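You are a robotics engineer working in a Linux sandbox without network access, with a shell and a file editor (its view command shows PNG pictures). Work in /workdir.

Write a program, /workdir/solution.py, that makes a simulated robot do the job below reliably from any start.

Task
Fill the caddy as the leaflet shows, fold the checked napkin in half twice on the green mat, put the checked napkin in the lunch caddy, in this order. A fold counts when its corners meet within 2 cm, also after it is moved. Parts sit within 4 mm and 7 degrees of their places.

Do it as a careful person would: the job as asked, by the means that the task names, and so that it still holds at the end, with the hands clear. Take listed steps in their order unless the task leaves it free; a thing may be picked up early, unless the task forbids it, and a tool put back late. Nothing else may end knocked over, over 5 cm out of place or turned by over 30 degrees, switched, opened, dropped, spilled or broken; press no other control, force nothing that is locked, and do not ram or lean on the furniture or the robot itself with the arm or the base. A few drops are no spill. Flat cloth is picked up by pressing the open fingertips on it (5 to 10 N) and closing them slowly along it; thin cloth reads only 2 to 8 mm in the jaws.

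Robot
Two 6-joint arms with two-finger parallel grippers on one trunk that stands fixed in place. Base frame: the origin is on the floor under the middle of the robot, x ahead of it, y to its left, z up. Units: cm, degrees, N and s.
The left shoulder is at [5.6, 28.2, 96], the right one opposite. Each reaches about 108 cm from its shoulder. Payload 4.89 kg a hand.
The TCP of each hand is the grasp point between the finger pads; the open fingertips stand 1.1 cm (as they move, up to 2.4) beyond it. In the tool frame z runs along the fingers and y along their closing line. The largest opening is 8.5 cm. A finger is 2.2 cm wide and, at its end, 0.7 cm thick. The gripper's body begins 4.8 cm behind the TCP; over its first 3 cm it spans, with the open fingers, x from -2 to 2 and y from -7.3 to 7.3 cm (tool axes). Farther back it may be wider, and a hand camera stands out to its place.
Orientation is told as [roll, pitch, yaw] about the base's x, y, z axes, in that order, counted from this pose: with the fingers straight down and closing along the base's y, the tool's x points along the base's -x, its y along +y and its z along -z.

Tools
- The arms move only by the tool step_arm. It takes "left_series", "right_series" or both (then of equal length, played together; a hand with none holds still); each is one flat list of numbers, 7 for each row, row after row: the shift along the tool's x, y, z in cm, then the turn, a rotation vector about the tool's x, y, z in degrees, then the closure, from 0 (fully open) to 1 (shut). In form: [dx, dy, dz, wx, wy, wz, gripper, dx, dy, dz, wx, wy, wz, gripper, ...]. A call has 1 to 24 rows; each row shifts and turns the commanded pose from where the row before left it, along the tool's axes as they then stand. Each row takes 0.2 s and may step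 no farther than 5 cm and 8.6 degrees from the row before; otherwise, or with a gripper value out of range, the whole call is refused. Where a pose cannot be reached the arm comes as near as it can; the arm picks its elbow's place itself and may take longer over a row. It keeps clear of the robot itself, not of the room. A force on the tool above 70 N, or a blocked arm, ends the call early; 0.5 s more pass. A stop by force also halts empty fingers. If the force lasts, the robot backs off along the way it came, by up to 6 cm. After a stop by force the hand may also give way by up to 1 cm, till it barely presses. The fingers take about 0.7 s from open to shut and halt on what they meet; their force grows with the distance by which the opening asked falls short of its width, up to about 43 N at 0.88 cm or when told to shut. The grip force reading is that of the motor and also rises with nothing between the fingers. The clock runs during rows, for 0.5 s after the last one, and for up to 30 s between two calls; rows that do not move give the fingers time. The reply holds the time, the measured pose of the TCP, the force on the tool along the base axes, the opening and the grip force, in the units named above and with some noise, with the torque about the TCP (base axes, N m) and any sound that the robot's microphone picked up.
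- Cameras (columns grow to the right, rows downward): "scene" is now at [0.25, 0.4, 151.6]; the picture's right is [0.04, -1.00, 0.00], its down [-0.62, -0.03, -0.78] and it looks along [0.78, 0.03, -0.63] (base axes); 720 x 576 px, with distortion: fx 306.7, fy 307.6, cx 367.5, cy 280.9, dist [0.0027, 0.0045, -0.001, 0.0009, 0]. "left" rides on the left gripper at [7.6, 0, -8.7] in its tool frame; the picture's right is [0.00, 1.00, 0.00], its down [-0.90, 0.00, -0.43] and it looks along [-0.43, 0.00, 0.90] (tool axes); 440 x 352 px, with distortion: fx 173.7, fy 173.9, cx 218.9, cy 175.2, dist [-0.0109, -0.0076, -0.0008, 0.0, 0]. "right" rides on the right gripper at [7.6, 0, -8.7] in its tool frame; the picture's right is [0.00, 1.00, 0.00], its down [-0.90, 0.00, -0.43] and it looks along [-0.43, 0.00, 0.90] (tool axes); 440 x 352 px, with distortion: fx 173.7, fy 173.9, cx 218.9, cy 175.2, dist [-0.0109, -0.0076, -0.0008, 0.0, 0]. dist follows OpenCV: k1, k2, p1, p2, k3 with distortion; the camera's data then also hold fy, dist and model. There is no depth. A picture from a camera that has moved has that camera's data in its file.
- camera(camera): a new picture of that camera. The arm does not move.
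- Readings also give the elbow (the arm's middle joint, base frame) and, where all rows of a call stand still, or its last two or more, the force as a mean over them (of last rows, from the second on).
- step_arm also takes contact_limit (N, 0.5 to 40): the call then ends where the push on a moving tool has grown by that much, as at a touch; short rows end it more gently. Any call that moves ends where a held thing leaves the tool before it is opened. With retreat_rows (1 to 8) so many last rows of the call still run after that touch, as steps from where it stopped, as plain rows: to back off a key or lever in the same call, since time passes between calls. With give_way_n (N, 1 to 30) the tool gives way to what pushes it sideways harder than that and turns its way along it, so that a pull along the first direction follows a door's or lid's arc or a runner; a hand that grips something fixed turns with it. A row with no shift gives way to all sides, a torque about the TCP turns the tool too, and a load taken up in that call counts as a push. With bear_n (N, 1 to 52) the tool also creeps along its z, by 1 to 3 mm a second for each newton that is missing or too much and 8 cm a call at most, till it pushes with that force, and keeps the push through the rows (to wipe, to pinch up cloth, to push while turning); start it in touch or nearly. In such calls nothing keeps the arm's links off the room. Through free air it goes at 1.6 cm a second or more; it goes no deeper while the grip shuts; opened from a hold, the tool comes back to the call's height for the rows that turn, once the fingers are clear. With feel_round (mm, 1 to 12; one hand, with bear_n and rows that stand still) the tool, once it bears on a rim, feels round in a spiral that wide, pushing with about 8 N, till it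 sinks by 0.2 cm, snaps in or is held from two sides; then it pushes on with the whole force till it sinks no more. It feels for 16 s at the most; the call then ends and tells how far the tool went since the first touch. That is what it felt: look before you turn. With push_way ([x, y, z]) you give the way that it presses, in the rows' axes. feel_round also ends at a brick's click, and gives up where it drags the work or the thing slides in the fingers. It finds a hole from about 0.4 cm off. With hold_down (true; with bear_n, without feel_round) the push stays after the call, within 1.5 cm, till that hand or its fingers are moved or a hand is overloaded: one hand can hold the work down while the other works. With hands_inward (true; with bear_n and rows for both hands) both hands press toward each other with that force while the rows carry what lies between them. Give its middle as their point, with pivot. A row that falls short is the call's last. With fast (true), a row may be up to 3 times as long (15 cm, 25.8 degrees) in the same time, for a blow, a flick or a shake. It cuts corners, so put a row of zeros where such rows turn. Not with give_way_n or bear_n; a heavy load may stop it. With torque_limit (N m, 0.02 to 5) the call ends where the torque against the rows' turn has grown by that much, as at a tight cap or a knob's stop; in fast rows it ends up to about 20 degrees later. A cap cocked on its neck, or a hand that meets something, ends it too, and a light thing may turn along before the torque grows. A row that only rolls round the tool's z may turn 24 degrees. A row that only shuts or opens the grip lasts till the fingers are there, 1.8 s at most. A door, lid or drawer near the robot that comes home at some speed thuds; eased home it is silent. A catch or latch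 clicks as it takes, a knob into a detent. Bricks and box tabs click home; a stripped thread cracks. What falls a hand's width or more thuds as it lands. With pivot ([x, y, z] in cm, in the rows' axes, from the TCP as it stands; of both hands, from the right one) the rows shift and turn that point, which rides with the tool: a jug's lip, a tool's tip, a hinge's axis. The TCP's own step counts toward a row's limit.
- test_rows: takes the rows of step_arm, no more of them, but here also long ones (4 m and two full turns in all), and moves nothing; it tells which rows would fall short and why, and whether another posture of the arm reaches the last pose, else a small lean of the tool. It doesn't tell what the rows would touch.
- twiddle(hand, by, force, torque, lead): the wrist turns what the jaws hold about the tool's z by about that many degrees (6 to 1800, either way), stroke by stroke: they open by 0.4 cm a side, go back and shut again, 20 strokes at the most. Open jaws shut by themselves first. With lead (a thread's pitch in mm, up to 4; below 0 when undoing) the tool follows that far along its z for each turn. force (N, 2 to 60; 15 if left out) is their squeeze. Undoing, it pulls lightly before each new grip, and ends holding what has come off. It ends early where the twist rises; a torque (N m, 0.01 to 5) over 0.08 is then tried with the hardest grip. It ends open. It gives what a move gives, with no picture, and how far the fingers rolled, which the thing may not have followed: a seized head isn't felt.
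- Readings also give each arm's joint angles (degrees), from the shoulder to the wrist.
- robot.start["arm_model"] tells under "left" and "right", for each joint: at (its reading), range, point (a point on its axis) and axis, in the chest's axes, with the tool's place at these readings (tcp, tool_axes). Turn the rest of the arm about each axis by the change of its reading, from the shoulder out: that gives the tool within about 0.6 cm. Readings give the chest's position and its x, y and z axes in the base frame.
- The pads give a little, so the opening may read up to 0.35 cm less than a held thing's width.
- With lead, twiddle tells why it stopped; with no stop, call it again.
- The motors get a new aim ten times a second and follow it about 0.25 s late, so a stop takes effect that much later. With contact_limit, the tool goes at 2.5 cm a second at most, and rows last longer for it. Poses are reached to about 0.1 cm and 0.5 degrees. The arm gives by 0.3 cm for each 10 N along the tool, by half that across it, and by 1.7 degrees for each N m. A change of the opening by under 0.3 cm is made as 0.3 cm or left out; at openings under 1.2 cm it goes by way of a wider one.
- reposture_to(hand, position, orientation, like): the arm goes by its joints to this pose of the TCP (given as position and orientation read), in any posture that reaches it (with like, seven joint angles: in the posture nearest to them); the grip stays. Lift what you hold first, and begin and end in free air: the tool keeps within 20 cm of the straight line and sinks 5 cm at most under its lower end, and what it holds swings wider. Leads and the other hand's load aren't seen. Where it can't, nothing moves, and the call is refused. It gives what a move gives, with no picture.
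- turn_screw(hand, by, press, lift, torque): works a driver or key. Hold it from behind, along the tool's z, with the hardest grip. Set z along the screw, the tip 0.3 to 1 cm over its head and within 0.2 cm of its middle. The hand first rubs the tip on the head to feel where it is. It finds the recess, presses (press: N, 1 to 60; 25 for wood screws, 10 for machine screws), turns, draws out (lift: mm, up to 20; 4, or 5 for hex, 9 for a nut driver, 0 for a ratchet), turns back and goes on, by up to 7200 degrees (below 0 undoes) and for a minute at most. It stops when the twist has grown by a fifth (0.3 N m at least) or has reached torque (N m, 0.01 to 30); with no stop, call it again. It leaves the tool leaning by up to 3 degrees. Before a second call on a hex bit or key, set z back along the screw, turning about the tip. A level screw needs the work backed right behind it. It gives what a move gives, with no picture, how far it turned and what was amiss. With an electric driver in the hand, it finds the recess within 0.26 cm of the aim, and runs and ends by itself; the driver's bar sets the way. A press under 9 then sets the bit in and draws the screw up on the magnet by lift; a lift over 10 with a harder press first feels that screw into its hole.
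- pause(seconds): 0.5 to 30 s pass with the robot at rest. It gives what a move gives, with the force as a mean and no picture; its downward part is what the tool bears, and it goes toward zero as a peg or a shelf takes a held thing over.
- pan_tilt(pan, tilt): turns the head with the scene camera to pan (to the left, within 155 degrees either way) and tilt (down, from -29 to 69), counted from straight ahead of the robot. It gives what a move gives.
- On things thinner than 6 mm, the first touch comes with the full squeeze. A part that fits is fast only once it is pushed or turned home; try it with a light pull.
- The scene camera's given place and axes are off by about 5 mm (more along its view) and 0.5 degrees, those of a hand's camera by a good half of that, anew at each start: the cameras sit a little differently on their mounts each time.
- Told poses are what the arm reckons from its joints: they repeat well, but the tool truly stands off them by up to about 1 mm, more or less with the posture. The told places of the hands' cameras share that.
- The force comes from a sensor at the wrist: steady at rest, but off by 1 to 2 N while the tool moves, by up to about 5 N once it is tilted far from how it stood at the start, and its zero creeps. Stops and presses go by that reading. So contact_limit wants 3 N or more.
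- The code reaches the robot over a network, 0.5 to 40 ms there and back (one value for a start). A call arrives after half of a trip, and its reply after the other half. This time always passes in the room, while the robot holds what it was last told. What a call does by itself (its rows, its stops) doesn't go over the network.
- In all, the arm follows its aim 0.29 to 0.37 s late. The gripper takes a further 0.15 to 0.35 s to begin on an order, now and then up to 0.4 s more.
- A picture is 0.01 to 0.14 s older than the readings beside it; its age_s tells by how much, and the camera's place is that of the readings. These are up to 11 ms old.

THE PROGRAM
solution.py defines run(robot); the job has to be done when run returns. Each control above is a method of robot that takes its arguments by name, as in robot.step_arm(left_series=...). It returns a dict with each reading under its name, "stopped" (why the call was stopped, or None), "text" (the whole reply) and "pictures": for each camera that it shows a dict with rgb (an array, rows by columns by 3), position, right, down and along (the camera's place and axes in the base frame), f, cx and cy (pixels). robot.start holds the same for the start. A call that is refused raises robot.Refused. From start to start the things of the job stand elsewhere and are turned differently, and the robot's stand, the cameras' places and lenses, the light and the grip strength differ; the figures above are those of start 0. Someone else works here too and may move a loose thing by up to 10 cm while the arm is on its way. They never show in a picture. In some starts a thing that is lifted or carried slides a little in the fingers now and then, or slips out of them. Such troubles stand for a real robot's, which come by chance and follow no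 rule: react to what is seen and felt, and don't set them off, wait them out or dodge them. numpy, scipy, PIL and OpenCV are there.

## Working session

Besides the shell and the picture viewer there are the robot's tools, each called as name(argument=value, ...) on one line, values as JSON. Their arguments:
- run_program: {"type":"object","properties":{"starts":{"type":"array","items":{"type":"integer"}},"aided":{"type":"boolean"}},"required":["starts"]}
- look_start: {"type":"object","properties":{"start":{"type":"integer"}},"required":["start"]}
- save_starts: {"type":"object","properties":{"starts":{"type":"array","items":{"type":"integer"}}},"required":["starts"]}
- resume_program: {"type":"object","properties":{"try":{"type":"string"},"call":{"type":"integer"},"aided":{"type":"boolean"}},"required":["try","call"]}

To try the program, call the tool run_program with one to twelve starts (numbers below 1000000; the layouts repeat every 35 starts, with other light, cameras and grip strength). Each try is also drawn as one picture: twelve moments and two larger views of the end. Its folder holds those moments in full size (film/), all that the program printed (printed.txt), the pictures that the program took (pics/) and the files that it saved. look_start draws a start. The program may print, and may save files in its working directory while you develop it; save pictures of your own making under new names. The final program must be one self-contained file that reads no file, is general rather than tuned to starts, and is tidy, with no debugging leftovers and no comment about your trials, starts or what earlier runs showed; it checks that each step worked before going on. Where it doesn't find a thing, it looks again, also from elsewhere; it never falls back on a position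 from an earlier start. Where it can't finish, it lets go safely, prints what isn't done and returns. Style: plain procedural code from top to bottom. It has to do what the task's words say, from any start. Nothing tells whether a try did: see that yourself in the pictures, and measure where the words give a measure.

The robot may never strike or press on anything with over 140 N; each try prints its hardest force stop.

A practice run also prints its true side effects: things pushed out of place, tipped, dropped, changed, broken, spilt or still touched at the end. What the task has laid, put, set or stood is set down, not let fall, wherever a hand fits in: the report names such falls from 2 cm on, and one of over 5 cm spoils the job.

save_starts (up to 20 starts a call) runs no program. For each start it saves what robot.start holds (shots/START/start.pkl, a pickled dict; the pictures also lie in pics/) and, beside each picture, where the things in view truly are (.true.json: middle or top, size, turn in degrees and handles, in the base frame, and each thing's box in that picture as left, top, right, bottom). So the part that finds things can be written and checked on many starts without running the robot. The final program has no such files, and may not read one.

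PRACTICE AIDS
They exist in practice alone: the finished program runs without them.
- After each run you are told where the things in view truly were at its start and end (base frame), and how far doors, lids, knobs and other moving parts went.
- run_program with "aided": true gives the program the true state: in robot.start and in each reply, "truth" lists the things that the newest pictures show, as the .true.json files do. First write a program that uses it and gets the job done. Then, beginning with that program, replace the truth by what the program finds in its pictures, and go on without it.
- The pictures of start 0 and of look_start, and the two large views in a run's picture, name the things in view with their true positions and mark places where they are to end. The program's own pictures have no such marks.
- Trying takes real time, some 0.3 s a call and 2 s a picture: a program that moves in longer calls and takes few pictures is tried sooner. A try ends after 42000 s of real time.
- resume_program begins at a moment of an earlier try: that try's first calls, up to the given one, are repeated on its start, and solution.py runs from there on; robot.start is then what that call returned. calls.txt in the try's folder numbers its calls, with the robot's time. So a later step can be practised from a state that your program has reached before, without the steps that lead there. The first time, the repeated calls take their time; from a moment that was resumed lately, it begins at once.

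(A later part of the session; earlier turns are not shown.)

View /workdir/dev/v2.png

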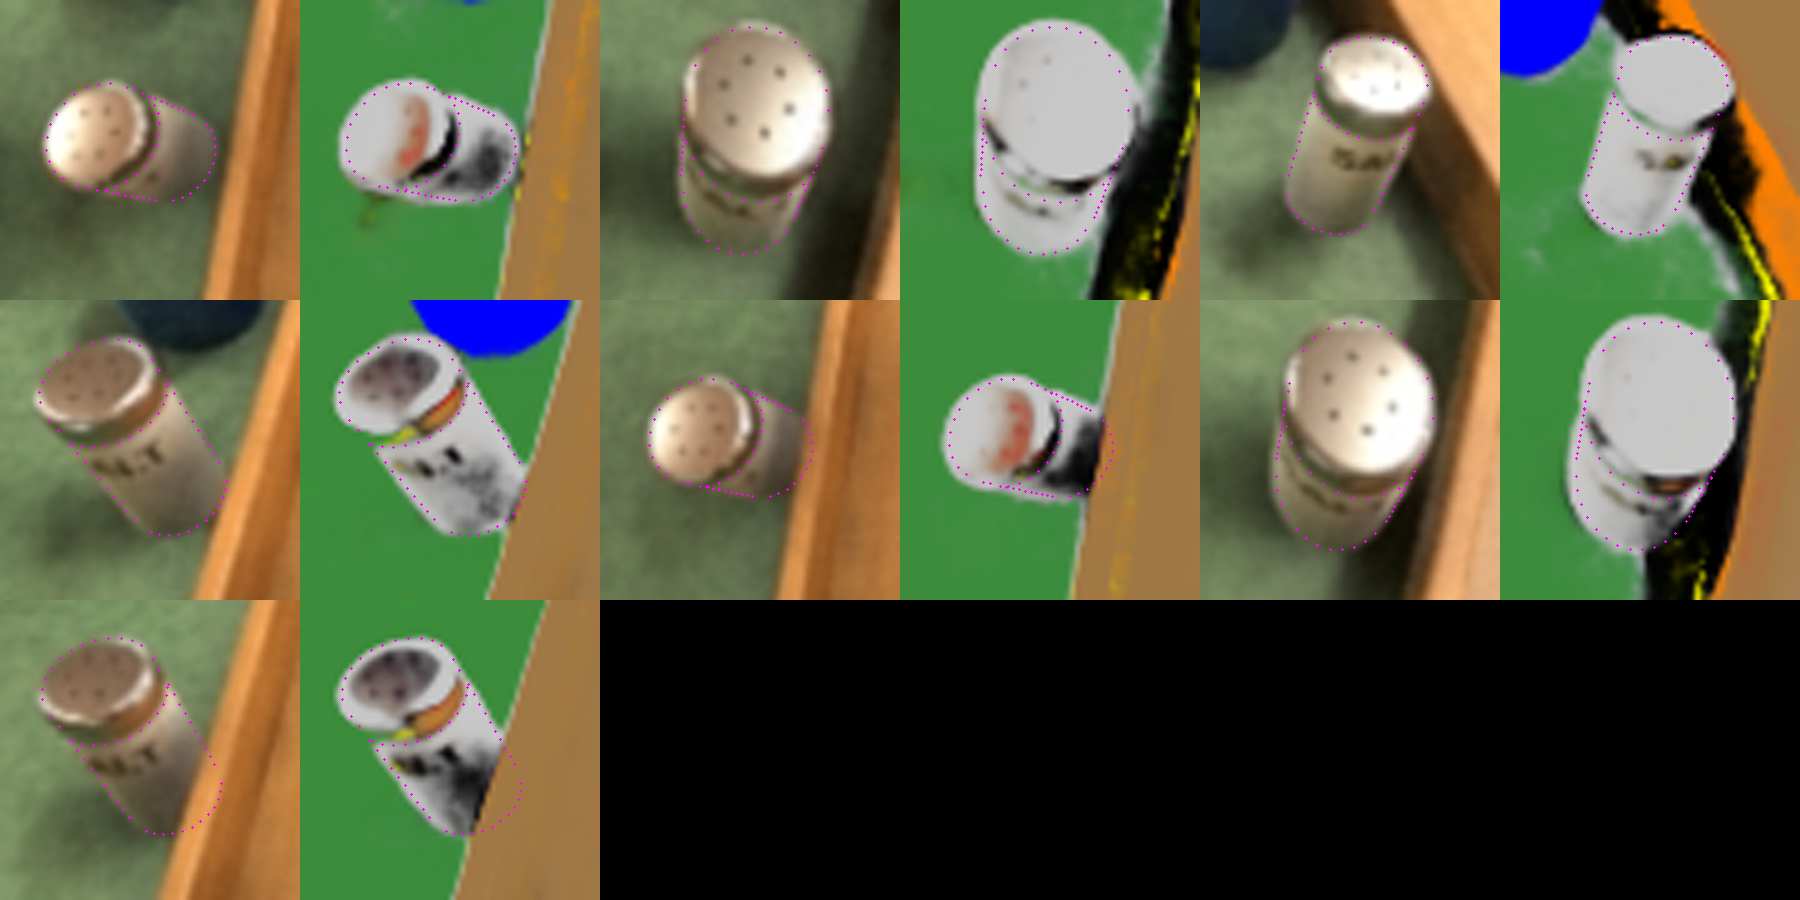

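```bash
cd /workdir && for s in 600 604 607; do echo == $s; awk '/FOLDED/{n++} n>=2' runs/041_start$s/log.txt | sed 's/top.*all/all/' | cut -c1-150 | awk '{k=$0; sub(/^ *[0-9]+ +[0-9.]+ +/,"",k); if(k!=p) print; p=k}' | grep -v 'track\|pressed' | head -22; done; grep -h sits runs/041_*/log.txt | tr -d '()[]' | awk '{k=$4; n[k]++; if(!(k in lo)||$8<lo[k]&&$8>0.4) lo[k]=$8; c=($9+$10)/2; if($8>0.4&&(!(k in lc)||c<lc[k])) lc[k]=c} END{for(k in n) print k,n[k],lo[k],lc[k]}'
```

```text
== 600
269  476.4 FOLDED w (1.78 1.78) ([78.2 14.  81.9] [78.1  1.8 82. ])
270  476.4    true napkin ((78.30 1.10 74.00) (78.20 0.70 74.50) (78.10 0.40 74.50) (78.20 0.70 74.00)) all 0.88
275  483.7 napkin ([15.09 15.45] 1.00 0.28 False) ((63.40 -0.10) (78.60 0.60) (78.60 15.70) (63.60 15.70))
278  492.1    true napkin ((78.30 1.10 74.00) (78.20 0.70 74.50) (78.10 0.40 74.50) (78.20 0.70 74.00)) all 0.88
278  492.1 lies there [0.98 0.96 0.98 0.97] [60 60 60 60]
290  515.4    true napkin ((56.20 15.20 73.60) (56.40 15.60 73.80) (56.60 16.00 74.00) (56.40 15.70 73.70)) all 0.98
290  515.4 napkin ([10.7  15.42] 1.00 0.15 True) ((60.60 0.40) (71.10 0.40) (71.50 16.10) (60.60 15.60))
293  521.4    true napkin ((56.20 15.20 73.60) (56.40 15.60 73.80) (56.60 16.00 74.00) (56.40 15.70 73.70)) all 0.98
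293  521.4 lies there [0.93 0.8  0.97 0.94] [60 60 60 60]
302  535.9    true napkin ((55.80 15.70 72.50) (55.60 16.10 73.30) (55.80 16.50 73.90) (56.30 16.10 72.00)) all 2.00
302  535.9 napkin ([ 9.62 15.48] 1.00 0.21 True) ((60.60 0.80) (69.80 0.50) (70.60 16.20) (60.60 16.00))
305  541.9    true napkin ((55.80 15.70 72.50) (55.60 16.10 73.30) (55.80 16.50 73.90) (56.30 16.10 72.00)) all 2.00
305  541.9 lies there [0.82 0.5  0.84 0.86] [60 60 59 25]
308  545.8    true napkin ((56.90 15.60 72.30) (55.60 16.00 73.40) (55.80 16.50 74.00) (57.30 15.90 72.00)) all 2.57
309  549.9 taken w (0.30 0.33) ([57.8 14.5 74. ] [57.9  2.3 74.3])
310  549.9    true napkin ((55.70 15.50 75.60) (55.70 16.10 75.60) (56.00 16.50 75.50) (57.60 15.50 74.10)) all 2.49
312  555.0 lifted w (0.22 0.18) ([60.5 14.5 92.1] [60.4  2.3 92.2])
313  555.0    true napkin ((59.50 15.50 94.60) (59.60 16.10 94.60) (59.80 16.60 94.30) (60.40 15.50 92.40)) all 2.42
315  559.8 over w (0.22 0.18) ([ 81.9 -11.8  92.2] [ 81.7 -24.2  92.1])
316  559.8    true napkin ((81.00 -10.80 94.70) (81.00 -10.30 94.60) (81.20 -9.80 94.40) (81.80 -10.80 92.50)) all 2.34
317  564.9 down w (0.22 0.18) ([ 69.6 -11.9  75.9] [ 69.6 -24.1  75.9])
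318  564.9    true napkin ((68.60 -10.90 78.30) (68.60 -10.30 78.20) (68.80 -9.90 78.00) (69.50 -10.90 76.10)) all 2.38
== 604
275  510.4 FOLDED w (1.76 1.76) ([76.4 19.5 81.9] [76.4  7.  82. ])
276  510.4    true napkin ((75.30 5.90 74.00) (76.70 6.00 74.10) (76.50 5.60 74.10) (75.20 5.60 74.00)) all 1.56
281  517.9 napkin ([15.11 15.76] 1.00 0.28 False) ((61.20 6.00) (76.70 5.30) (77.10 20.60) (62.50 22.10))
284  526.4    true napkin ((75.30 5.90 74.00) (76.70 6.00 74.10) (76.50 5.60 74.10) (75.20 5.60 74.00)) all 1.56
284  526.4 lies there [0.98 0.98 0.98 0.97] [60 60 60 60]
296  550.6    true napkin ((56.70 20.40 73.70) (55.40 20.20 73.40) (55.60 20.80 73.50) (56.70 20.70 73.60)) all 1.41
296  550.6 napkin ([10.3  15.89] 1.00 0.15 True) ((60.60 5.60) (70.80 5.60) (71.00 21.50) (60.60 21.40))
299  556.8    true napkin ((56.70 20.40 73.70) (55.40 20.20 73.40) (55.60 20.80 73.50) (56.70 20.70 73.60)) all 1.41
299  556.8 lies there [0.95 0.95 0.97 0.97] [60 60 60 29]
302  561.0    true napkin ((56.70 20.40 73.70) (55.40 20.20 73.40) (55.60 20.80 73.50) (56.70 20.70 73.60)) all 1.41
303  564.6 taken w (0.23 0.23) ([57.9 19.9 74.2] [58.   7.1 74.4])
304  564.6    true napkin ((56.60 20.40 75.10) (55.60 20.30 75.90) (55.60 20.90 76.00) (56.60 20.60 75.10)) all 1.44
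305  566.0 STRAYED right [ 0.01 -0.05 -0.52] ()
306  570.1 lifted w (0.20 0.20) ([60.4 20.  92.8] [60.4  7.1 92.7])
307  570.1    true napkin ((59.80 20.50 94.20) (59.40 20.30 95.40) (59.40 21.00 95.40) (59.80 20.70 94.20)) all 1.36
308  570.1    true napkin ((59.80 20.50 94.20) (59.40 20.30 95.40) (59.50 21.00 95.40) (59.80 20.70 94.20)) all 1.33
309  575.0 over w (0.20 0.20) ([82.2 -6.3 92.8] [ 82.3 -19.3  92.7])
310  575.0    true napkin ((81.60 -5.90 94.20) (81.20 -6.00 95.40) (81.30 -5.30 95.40) (81.60 -5.60 94.20)) all 1.37
311  580.2 down w (0.20 0.20) ([69.7 -6.2 75.9] [ 69.6 -19.1  75.7])
312  580.2    true napkin ((69.00 -5.70 77.30) (68.50 -5.80 78.50) (68.60 -5.20 78.50) (69.00 -5.50 77.30)) all 1.36
314  584.9 STOWED w (1.48 1.48) ([67.1 -6.4 83.9] [ 67.  -19.1  83.9])
315  584.9    true napkin ((67.50 -5.60 75.60) (66.40 -5.90 75.90) (66.40 -5.20 76.00) (67.10 -5.40 75.40)) all 1.24
== 607
280  513.0 FOLDED w (1.77 1.77) ([77.6  8.9 81.9] [77.8 -3.5 81.8])
281  513.0    true napkin ((77.10 -4.00 74.10) (77.90 -4.00 74.10) (77.90 -4.60 74.10) (77.20 -4.60 74.00)) all 1.00
286  520.9 napkin ([15.1  15.68] 1.00 0.23 False) ((62.80 -5.00) (78.00 -4.70) (78.00 10.80) (63.00 10.80))
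289  529.5    true napkin ((77.10 -4.00 74.10) (77.90 -4.00 74.10) (77.90 -4.60 74.10) (77.20 -4.60 74.00)) all 1.00
289  529.5 lies there [0.99 0.99 0.97 0.98] [60 60 60 60]
301  553.2    true napkin ((56.70 10.40 73.60) (56.00 10.40 73.80) (55.90 11.00 73.90) (56.80 10.90 73.60)) all 1.04
301  553.2 napkin ([10.57 15.7 ] 1.00 0.18 True) ((60.60 -4.30) (70.90 -4.30) (71.50 11.50) (60.60 11.20))
304  559.3    true napkin ((56.70 10.40 73.60) (56.00 10.40 73.80) (55.90 11.00 73.90) (56.80 10.90 73.60)) all 1.04
304  559.3 lies there [0.97 0.83 0.95 0.95] [60 60 60 60]
313  574.4    true napkin ((56.10 10.40 73.00) (55.30 10.40 73.00) (55.20 11.00 73.10) (56.10 10.90 72.90)) all 1.09
313  574.4 napkin ([ 9.59 15.84] 1.00 0.17 True) ((60.60 -4.30) (69.80 -4.60) (70.60 11.40) (60.60 11.40))
316  580.5    true napkin ((56.10 10.40 73.00) (55.30 10.40 73.00) (55.20 11.00 73.10) (56.10 10.90 72.90)) all 1.09
316  580.5 lies there [0.87 0.73 0.92 0.86] [60 60 60 45]
319  584.7    true napkin ((56.20 10.50 73.20) (56.00 10.40 72.90) (55.00 11.00 74.30) (56.10 10.90 72.90)) all 1.82
320  588.2 STRAYED left [ 0.06 -0.11  0.55] ()
320  588.2 STRAYED right [0.11 0.08 0.52] ()
320  588.2 taken w (0.21 0.21) ([58.   9.9 74.5] [57.9 -2.6 74.5])
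321  588.2    true napkin ((56.40 10.30 75.70) (55.80 10.50 76.10) (55.80 11.10 76.20) (56.50 10.70 75.60)) all 1.12
322  589.5 STRAYED right [-0.13 -0.01 -0.55] ()
322  589.5 STRAYED left [-0.09  0.04 -0.51] ()
323  593.4 lifted w (0.21 0.21) ([60.5  9.9 91.9] [60.3 -2.8 91.9])
324  593.4    true napkin ((59.80 10.30 93.70) (59.50 10.50 94.40) (59.50 11.10 94.50) (59.80 10.70 93.70)) all 1.17
oil 6 0.72 1
matches 5 0.68 1
salt 15 0.70 0.58
cup 24 0.77 0.92
pepper 5 0.51 0.605
dill 5 0.55 0.58
```

```bash
cd /workdir && ls && wc -l src/*.py && cat src/a_head.py src/b_motion.py
```

```text
__pycache__
dev
pics
runs
shots
solution.py
src
start0
   95 src/a_head.py
  170 src/b_motion.py
  506 src/c_vision.py
  469 src/d_fill.py
  357 src/e_napkin.py
   41 src/z_run.py
 1638 total
"""Fill the lunch caddy, fold the checked napkin twice and lay it in the caddy's tray.

Lengths are in cm, angles in degrees, places in the robot's base frame unless said otherwise.
"""
import functools
import itertools

import cv2
import numpy as np
from scipy.ndimage import gaussian_filter1d
from scipy.optimize import least_squares
from scipy.spatial.transform import Rotation

UP = np.array([0.0, 0.0, 1.0])
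FINGERS_DOWN = np.diag([-1.0, 1.0, -1.0])
HANDS = ('left', 'right')
ARM_BASE = {'left': np.array([6.0, 42.0, 96.0]), 'right': np.array([6.0, -42.0, 96.0])}
WIDE = 8.5

# The caddy in its own frame: origin on the mat under its middle, x toward the end with the holes.
CADDY_HALF = np.array([17.5, 11.3])
RIM, BLOCK_TOP, FLOOR = 4.0, 2.9, 0.6
BLOCK_FRONT = 4.12
TRAY = list(itertools.product((0.8 - CADDY_HALF[0], BLOCK_FRONT), (0.8 - CADDY_HALF[1], CADDY_HALF[1] - 0.8)))
HOLES = {'left cup': (14.0, 7.38, 2.82), 'middle cup': (14.0, 0.0, 2.82), 'oil': (14.0, -7.38, 2.12),
         'salt': (7.92, 8.08, 1.68), 'pepper': (7.92, 2.69, 1.68), 'dill': (7.92, -2.69, 1.68),
         'matches': (7.92, -8.08, 1.68)}

# The right hand's place, in that frame, its tilt and its heading for a picture of the whole caddy.
OVERVIEW = ((-6, 0, 28), 5, 0)

# The leaflet's steps: what goes into which hole, and how high its foot then stands.
LEAFLET = [('cup', 'left cup', FLOOR), ('cup', 'middle cup', FLOOR),
           ('cup', 'left cup', FLOOR + 4.1), ('cup', 'middle cup', FLOOR + 4.1), ('oil', 'oil', FLOOR),
           ('salt', 'salt', FLOOR), ('pepper', 'pepper', FLOOR), ('dill', 'dill', FLOOR),
           ('matches', 'matches', FLOOR)]

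# Parts are round. hold: height of the grasp point over the foot; seam: height at which a cap or lid begins;
# sides: (from, to, radius); patches: (height, radius, colour); rings: (height, radius, from, to, whence) of edges,
# in degrees round from the side in view, that show to a camera between two heights along the part.
ALWAYS, ABOVE, BESIDE, BELOW = (-np.inf, np.inf), (8, np.inf), (-np.inf, 8), (-np.inf, -1)
SHAKER = dict(radius=1.56, height=6.7, hold=5.6, seam=5.4, sides=[(0.5, 5.2, 1.53), (5.7, 6.3, 1.52)],
              rings=[(0.03, 1.48, 6, 66, ALWAYS), (5.46, 1.56, 6, 66, ALWAYS), (6.58, 1.46, 100, 174, ABOVE),
                     (6.58, 1.46, 6, 66, BESIDE), (0.03, 1.48, 100, 174, BELOW)])
PARTS = {
    'cup': dict(radius=2.68, height=5.0, hold=4.9, sides=[(1.2, 4.4, 2.66)],
                rings=[(0.0, 2.27, 4, 36, ALWAYS), (4.75, 2.7, 6, 66, ALWAYS), (4.91, 2.34, 6, 66, ABOVE),
                       (4.92, 2.36, 100, 174, ABOVE), (4.95, 2.68, 70, 130, ABOVE),
                       (0.9, 2.66, 6, 66, BESIDE), (0.0, 2.27, 100, 174, BELOW)],
                patches=[(1.8, 2.68, 'blue'), (3.0, 2.68, 'blue'), (4.1, 2.68, 'blue'), (5.0, 1.2, 'blue')]),
    'oil': dict(radius=2.0, height=9.7, hold=6.6, sides=[(0.6, 6.3, 1.97), (8.8, 9.5, 1.02)],
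                rings=[(0.08, 1.93, 6, 66, ALWAYS), (8.51, 0.98, 10, 60, ALWAYS), (9.68, 0.96, 105, 170, ABOVE),
                       (9.68, 0.96, 10, 60, BESIDE), (0.08, 1.93, 100, 174, BELOW)],
                patches=[(1.2, 2.0, 'yellow'), (2.6, 2.0, 'yellow'), (7.1, 1.7, 'yellow'), (9.7, 0.3, 'red')]),
    'matches': dict(radius=1.6, height=7.6, hold=6.6, seam=6.0, sides=[(0.5, 5.8, 1.55), (6.3, 7.3, 1.63)],
                    rings=[(0.02, 1.5, 6, 66, ALWAYS), (7.48, 1.57, 100, 174, ABOVE),
                           (7.48, 1.57, 6, 66, BESIDE), (0.02, 1.5, 100, 174, BELOW)],
                    patches=[(1.0, 1.56, 'orange'), (2.0, 1.56, 'orange'), (3.1, 1.56, 'orange'),
                             (6.7, 1.65, 'orange')]),
    **{kind: dict(SHAKER, patches=[(0.9, 1.56, colour), (1.8, 1.56, colour), (2.7, 1.56, colour), (6.6, 0.7, 'grey')])
       for kind, colour in (('salt', 'grey'), ('pepper', 'black'), ('dill', 'green'))}}

# The napkin's side; how far it hangs over the table's edge to be taken; how far in from its corners it is held.
NAPKIN, OVERHANG, INSET = 30.0, 2.2, 1.5

# The lower layer creeps ahead while a fold is laid down, so the upper one is aimed this far beyond it.
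CREEP = 0.6

# Colours, each a line through shades: log of red/green, blue/green and brightness, against the mat's.
COLOURS = {'mat': ((0, 0, -0.8), (0, 0, 0.3)),
           'wood': ((0.25, -0.04, 0.45), (0.55, -0.35, 0.0)),
           'red': ((0.6, 0.17, 0.1), (1.3, 0.05, -0.5)),
           'grey': ((0.15, 0.09, -0.5), (0.25, 0.2, 0.7)),
           'blue': ((-0.05, 0.17, -0.8), (-0.1, 0.85, -1.6), (-0.2, 0.7, -0.4), (0.38, 0.35, -0.9)),
           'black': ((0.07, -0.05, -2.2), (0.07, -0.05, -1.2), (0.25, 0.21, -0.6), (0.43, 0.0, -1.4)),
           'green': ((-0.13, -0.17, -0.9), (-0.3, -0.45, -1.2), (-0.14, -0.24, -0.2)),
           'yellow': ((0.1, -0.25, -0.8), (0.45, -1.3, -0.5), (0.28, -0.5, 0.3)),
           'orange': ((0.68, -0.3, -0.8), (1.05, -0.8, -0.6), (0.68, -0.2, 0.1))}

# Parts mirror the ground they rest on, so in the tray their colours are told against its wood.
TRAY_COLOURS = {'mat': ((-0.4, 0.15, -0.1), (-0.4, 0.15, 0.1)),
                'wood': ((-0.12, 0.2, 0.4), (0.03, -0.03, 0.0), (0.1, -0.2, -0.55)),
                'red': ((0.3, 0.35, -0.1), (0.9, 0.2, -0.8)),
                'grey': ((-0.03, 0.13, -0.6), (-0.15, 0.33, -0.1), (-0.3, 0.5, 0.5)),
                'blue': ((0.03, 0.3, -0.7), (-0.15, 0.75, -0.65), (-0.7, 0.9, -0.3), (-0.5, 1.0, -1.6)),
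                'black': ((0.18, -0.3, -1.7), (0.08, -0.08, -1.15), (-0.15, 0.2, -1.4), (-0.25, 0.44, -0.6)),
                'green': ((-0.13, -0.3, -1.1), (-0.5, -0.35, -1.1), (-0.62, 0.05, -0.25)),
                'yellow': ((0.02, -0.45, -0.4), (0.05, -1.2, -0.8), (-0.15, -0.5, 0.1)),
                'orange': ((0.62, -0.95, -1.2), (0.4, -0.4, -0.5), (0.28, -0.08, 0.05))}

state = {}


class GiveUp(Exception):
    """The job can't be carried on safely."""


# ---------------------------------------------------------------- moving the arms

def unit(vector):
    return np.asarray(vector, float) / np.linalg.norm(vector)


def turned(axis, angle):
    return Rotation.from_rotvec(np.asarray(axis, float) * angle, degrees=True).as_matrix()


def bearing(vector):
    return float(np.degrees(np.arctan2(vector[1], vector[0])))


def hand_axes(tilt=0.0, heading=0.0):
    """Tool axes with the fingers leaning by tilt toward heading and closing across that heading."""
    return Rotation.from_euler('yz', [-tilt, heading], degrees=True).as_matrix() @ FINGERS_DOWN


def reading(hand, name):
    return state['reply'][f'{hand}_{name}']


def measured(hand):
    axes = Rotation.from_euler('xyz', reading(hand, 'orientation'), degrees=True).as_matrix() @ FINGERS_DOWN
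    return np.array(reading(hand, 'position'), float), axes


def tip_depth(width):
    """How far the fingertips stand beyond the grasp point at this opening."""
    return np.sqrt(5.75 ** 2 - (width / 2 - 0.57) ** 2) - 3.3


def forearm_end(hand, position, axes):
    """Where a pose puts the end of the forearm, seen from the upper arm's root; and the normal of the arm's plane."""
    wrist = position - 24.2 * axes[:, 2] - ARM_BASE[hand]
    offset = 13.4 if hand == 'right' else -13.4
    swing = np.arctan2(wrist[1], wrist[0]) - np.arcsin(offset / max(np.hypot(*wrist[:2]), 14))
    normal = np.array([-np.sin(swing), np.cos(swing), 0])
    return wrist - offset * normal - 10 * unit(np.cross(axes[:, 2], normal)), normal


def spare_reach(hand, position, axes):
    """The length of arm that a pose leaves unused."""
    return 81.7 - np.linalg.norm(forearm_end(hand, position, axes)[0])


def comfortable(position, axes, rise):
    """Whether the right hand can take a pose and rise from it, its wrist well bent and clear of the things below."""
    end, normal = forearm_end('right', position, axes)
    return (min(spare_reach('right', position + way, axes) for way in (0, rise)) > 0.8
            and abs(axes[:, 2] @ normal) < 0.75 and ARM_BASE['right'][2] + end[2] > state['table'] + 14)


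def within_reach(hand, position, axes):
    """The pose, drawn back toward the arm's base as far as is needed to reach it."""
    position = np.array(position, float)
    inward = unit((ARM_BASE[hand] - position) * [1, 1, 0])
    while spare_reach(hand, position, axes) < 1.0:
        position = position + 0.5 * inward
    return position, axes


def viewing_pose(hand, spot, distance, way=(-0.17, 0)):
    """The most upright pose within reach from which a hand's camera sees a spot on the mat, that way off the tool."""
    for tilt in range(0, 46, 3):
        axes = hand_axes(tilt, bearing(spot - ARM_BASE[hand][:2]))
        position, ray = [*spot, state['table']] - axes @ [7.6, 0, -8.7], axes @ unit([*way, 1])
        position = position - ray * max(distance, (position[2] - state['table'] - 14) / ray[2])
        if spare_reach(hand, position, axes) > 1.5:
            break
    return position, axes


@functools.cache
def hand_balls(width):
    """Balls (x, y, z, radius in the tool frame) that cover the gripper and, last, its wrist and camera."""
    h, tip = width / 2, tip_depth(width)
    half = [(x, h + r, tip - back, r) for x in (-0.8, 0, 0.8)
            for back, r in ((0.3, 0.37), (1.0, 0.42), (1.8, 0.5), (2.6, 0.58), (3.4, 0.68))]
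    half += [(x, h + 0.8, tip - 4.5, 0.7) for x in (-1.3, 0, 1.3)]
    half += [(x, h + 1.7, tip - 4.4, 0.7) for x in (-0.6, 0.6)]
    half += [(x, y, z, 0.75) for x in (-0.6, 0.6) for y, z in np.linspace((h + 2.5, tip - 5.1), (6.2, -7.8), 5)]
    half += [(x, y, z, 0.7) for x in (-1.3, 1.3) for y, z in np.linspace((h + 0.8, tip - 4.5), (1.3, -7.7), 5)]
    body = [(0, 0, -7, 2.2), (0, 0, -10, 4.1), (0, 0, -14, 4.2), (0, 0, -19, 4.6), (8.2, 0, -10, 2.4), (5, 0, -11, 1.3)]
    return np.array(half + [(x, -y, z, r) for x, y, z, r in half] + body)


def underside(axes, width):
    """How far the hand reaches below its grasp point."""
    balls = hand_balls(width)
    return (balls[:, 3] - balls[:, :3] @ axes[2]).max()


def clearance(position, axes, width, posts):
    """The least gap between the hand and upright cylinders (x, y, radius, top)."""
    balls = hand_balls(width)
    centres = position + balls[:, :3] @ axes.T
    posts = np.array(posts, float).reshape(-1, 4)
    beside = np.linalg.norm(centres[:, None, :2] - posts[:, :2], axis=2) - posts[:, 2]
    above = centres[:, None, 2] - posts[:, 3]
    gap = np.hypot(np.maximum(beside, 0), np.maximum(above, 0)) + np.minimum(np.maximum(beside, above), 0)
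    return (gap - balls[:, 3:]).min(initial=99.0)


def play(robot, ways, **options):
    """Run ways (hand: list of position, axes, opening) together; returns why they were stopped, or None."""
    last = {hand: measured(hand) for hand in ways}
    for first in range(0, len(next(iter(ways.values()))), 24):
        series = {}
        for hand, way in ways.items():
            rows = []
            for position, axes, width in way[first:first + 24]:
                here, here_axes = last[hand]
                rows += [*here_axes.T @ (position - here),
                         *Rotation.from_matrix(here_axes.T @ axes).as_rotvec(degrees=True), 1 - width / WIDE]
                last[hand], state['width'][hand] = (position, axes), width
            series[f'{hand}_series'] = [float(number) for number in rows]
        state['reply'] = robot.step_arm(**series, **options)
        stop = state['reply']['stopped']
        if stop and 'as much as was asked' not in stop: log('STOP', stop)  #DBG
        if stop and ('passed its limit' in stop or 'blocked' in stop):
            raise GiveUp('an arm has run into something')
        for hand in ways:  #DBG
            if not stop and 'bear_n' not in options and np.linalg.norm(measured(hand)[0] - last[hand][0]) > 0.5: log('STRAYED', hand, measured(hand)[0] - last[hand][0], [l for l in state['reply']['text'].split('\n') if ': [' not in l and len(l) > 40])  #DBG
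        if stop or any(np.linalg.norm(measured(hand)[0] - last[hand][0]) > 3 for hand in ways):
            return stop or 'a row fell short'
    return None


def move(robot, routes, step=3.5, width=None, rest=1, **options):
    """Take each hand through its poses (hand: list of position, axes), all hands reaching theirs together."""
    ways = {hand: [] for hand in routes}
    last = {hand: measured(hand) for hand in routes}
    for poses in zip(*routes.values()):
        changes = {hand: (np.asarray(position, float) - last[hand][0],
                          Rotation.from_matrix(last[hand][1].T @ axes).as_rotvec(degrees=True))
                   for hand, (position, axes) in zip(routes, poses)}
        rows = max(max(np.linalg.norm(offset) / step, np.linalg.norm(turn) / 7.5) for offset, turn in changes.values())
        for hand, (offset, turn) in changes.items():
            position, axes = last[hand]
            opening = state['width'][hand] if width is None else width
            ways[hand] += [(position + offset * share, axes @ turned(turn, share), opening)
                           for share in np.linspace(0, 1, int(rows) + 2)[1:]]
            last[hand] = ways[hand][-1][:2]
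    return play(robot, {hand: way + way[-1:] * rest for hand, way in ways.items()}, **options)


def shift(robot, hands, offset, **options):
    """Move the hands by an offset without turning them."""
    return move(robot, {hand: [(measured(hand)[0] + offset, measured(hand)[1])] for hand in hands}, **options)


def set_jaws(robot, hands, widths, **options):
    return play(robot, {hand: [(*measured(hand), width) for width in widths] for hand in hands}, **options)


def travel(robot, hand, position, axes, width=None, height=15.0):
    """Go to a pose with an empty hand, at a height over the mat that clears everything on it."""
    here, here_axes = measured(hand)
    position, axes = within_reach(hand, position, axes)
    height += state['table']
    if here[2] < height - 1:
        move(robot, {hand: [within_reach(hand, [*here[:2], height], here_axes)]}, step=3.0, rest=0)
    route = [within_reach(hand, [*position[:2], height], axes)] if position[2] < height - 1 else []
    move(robot, {hand: route + [(position, axes)]}, step=4.0, width=width, rest=2)
    if np.linalg.norm(measured(hand)[0] - position) > 0.5:
        move(robot, {hand: [(position, axes)]})
```

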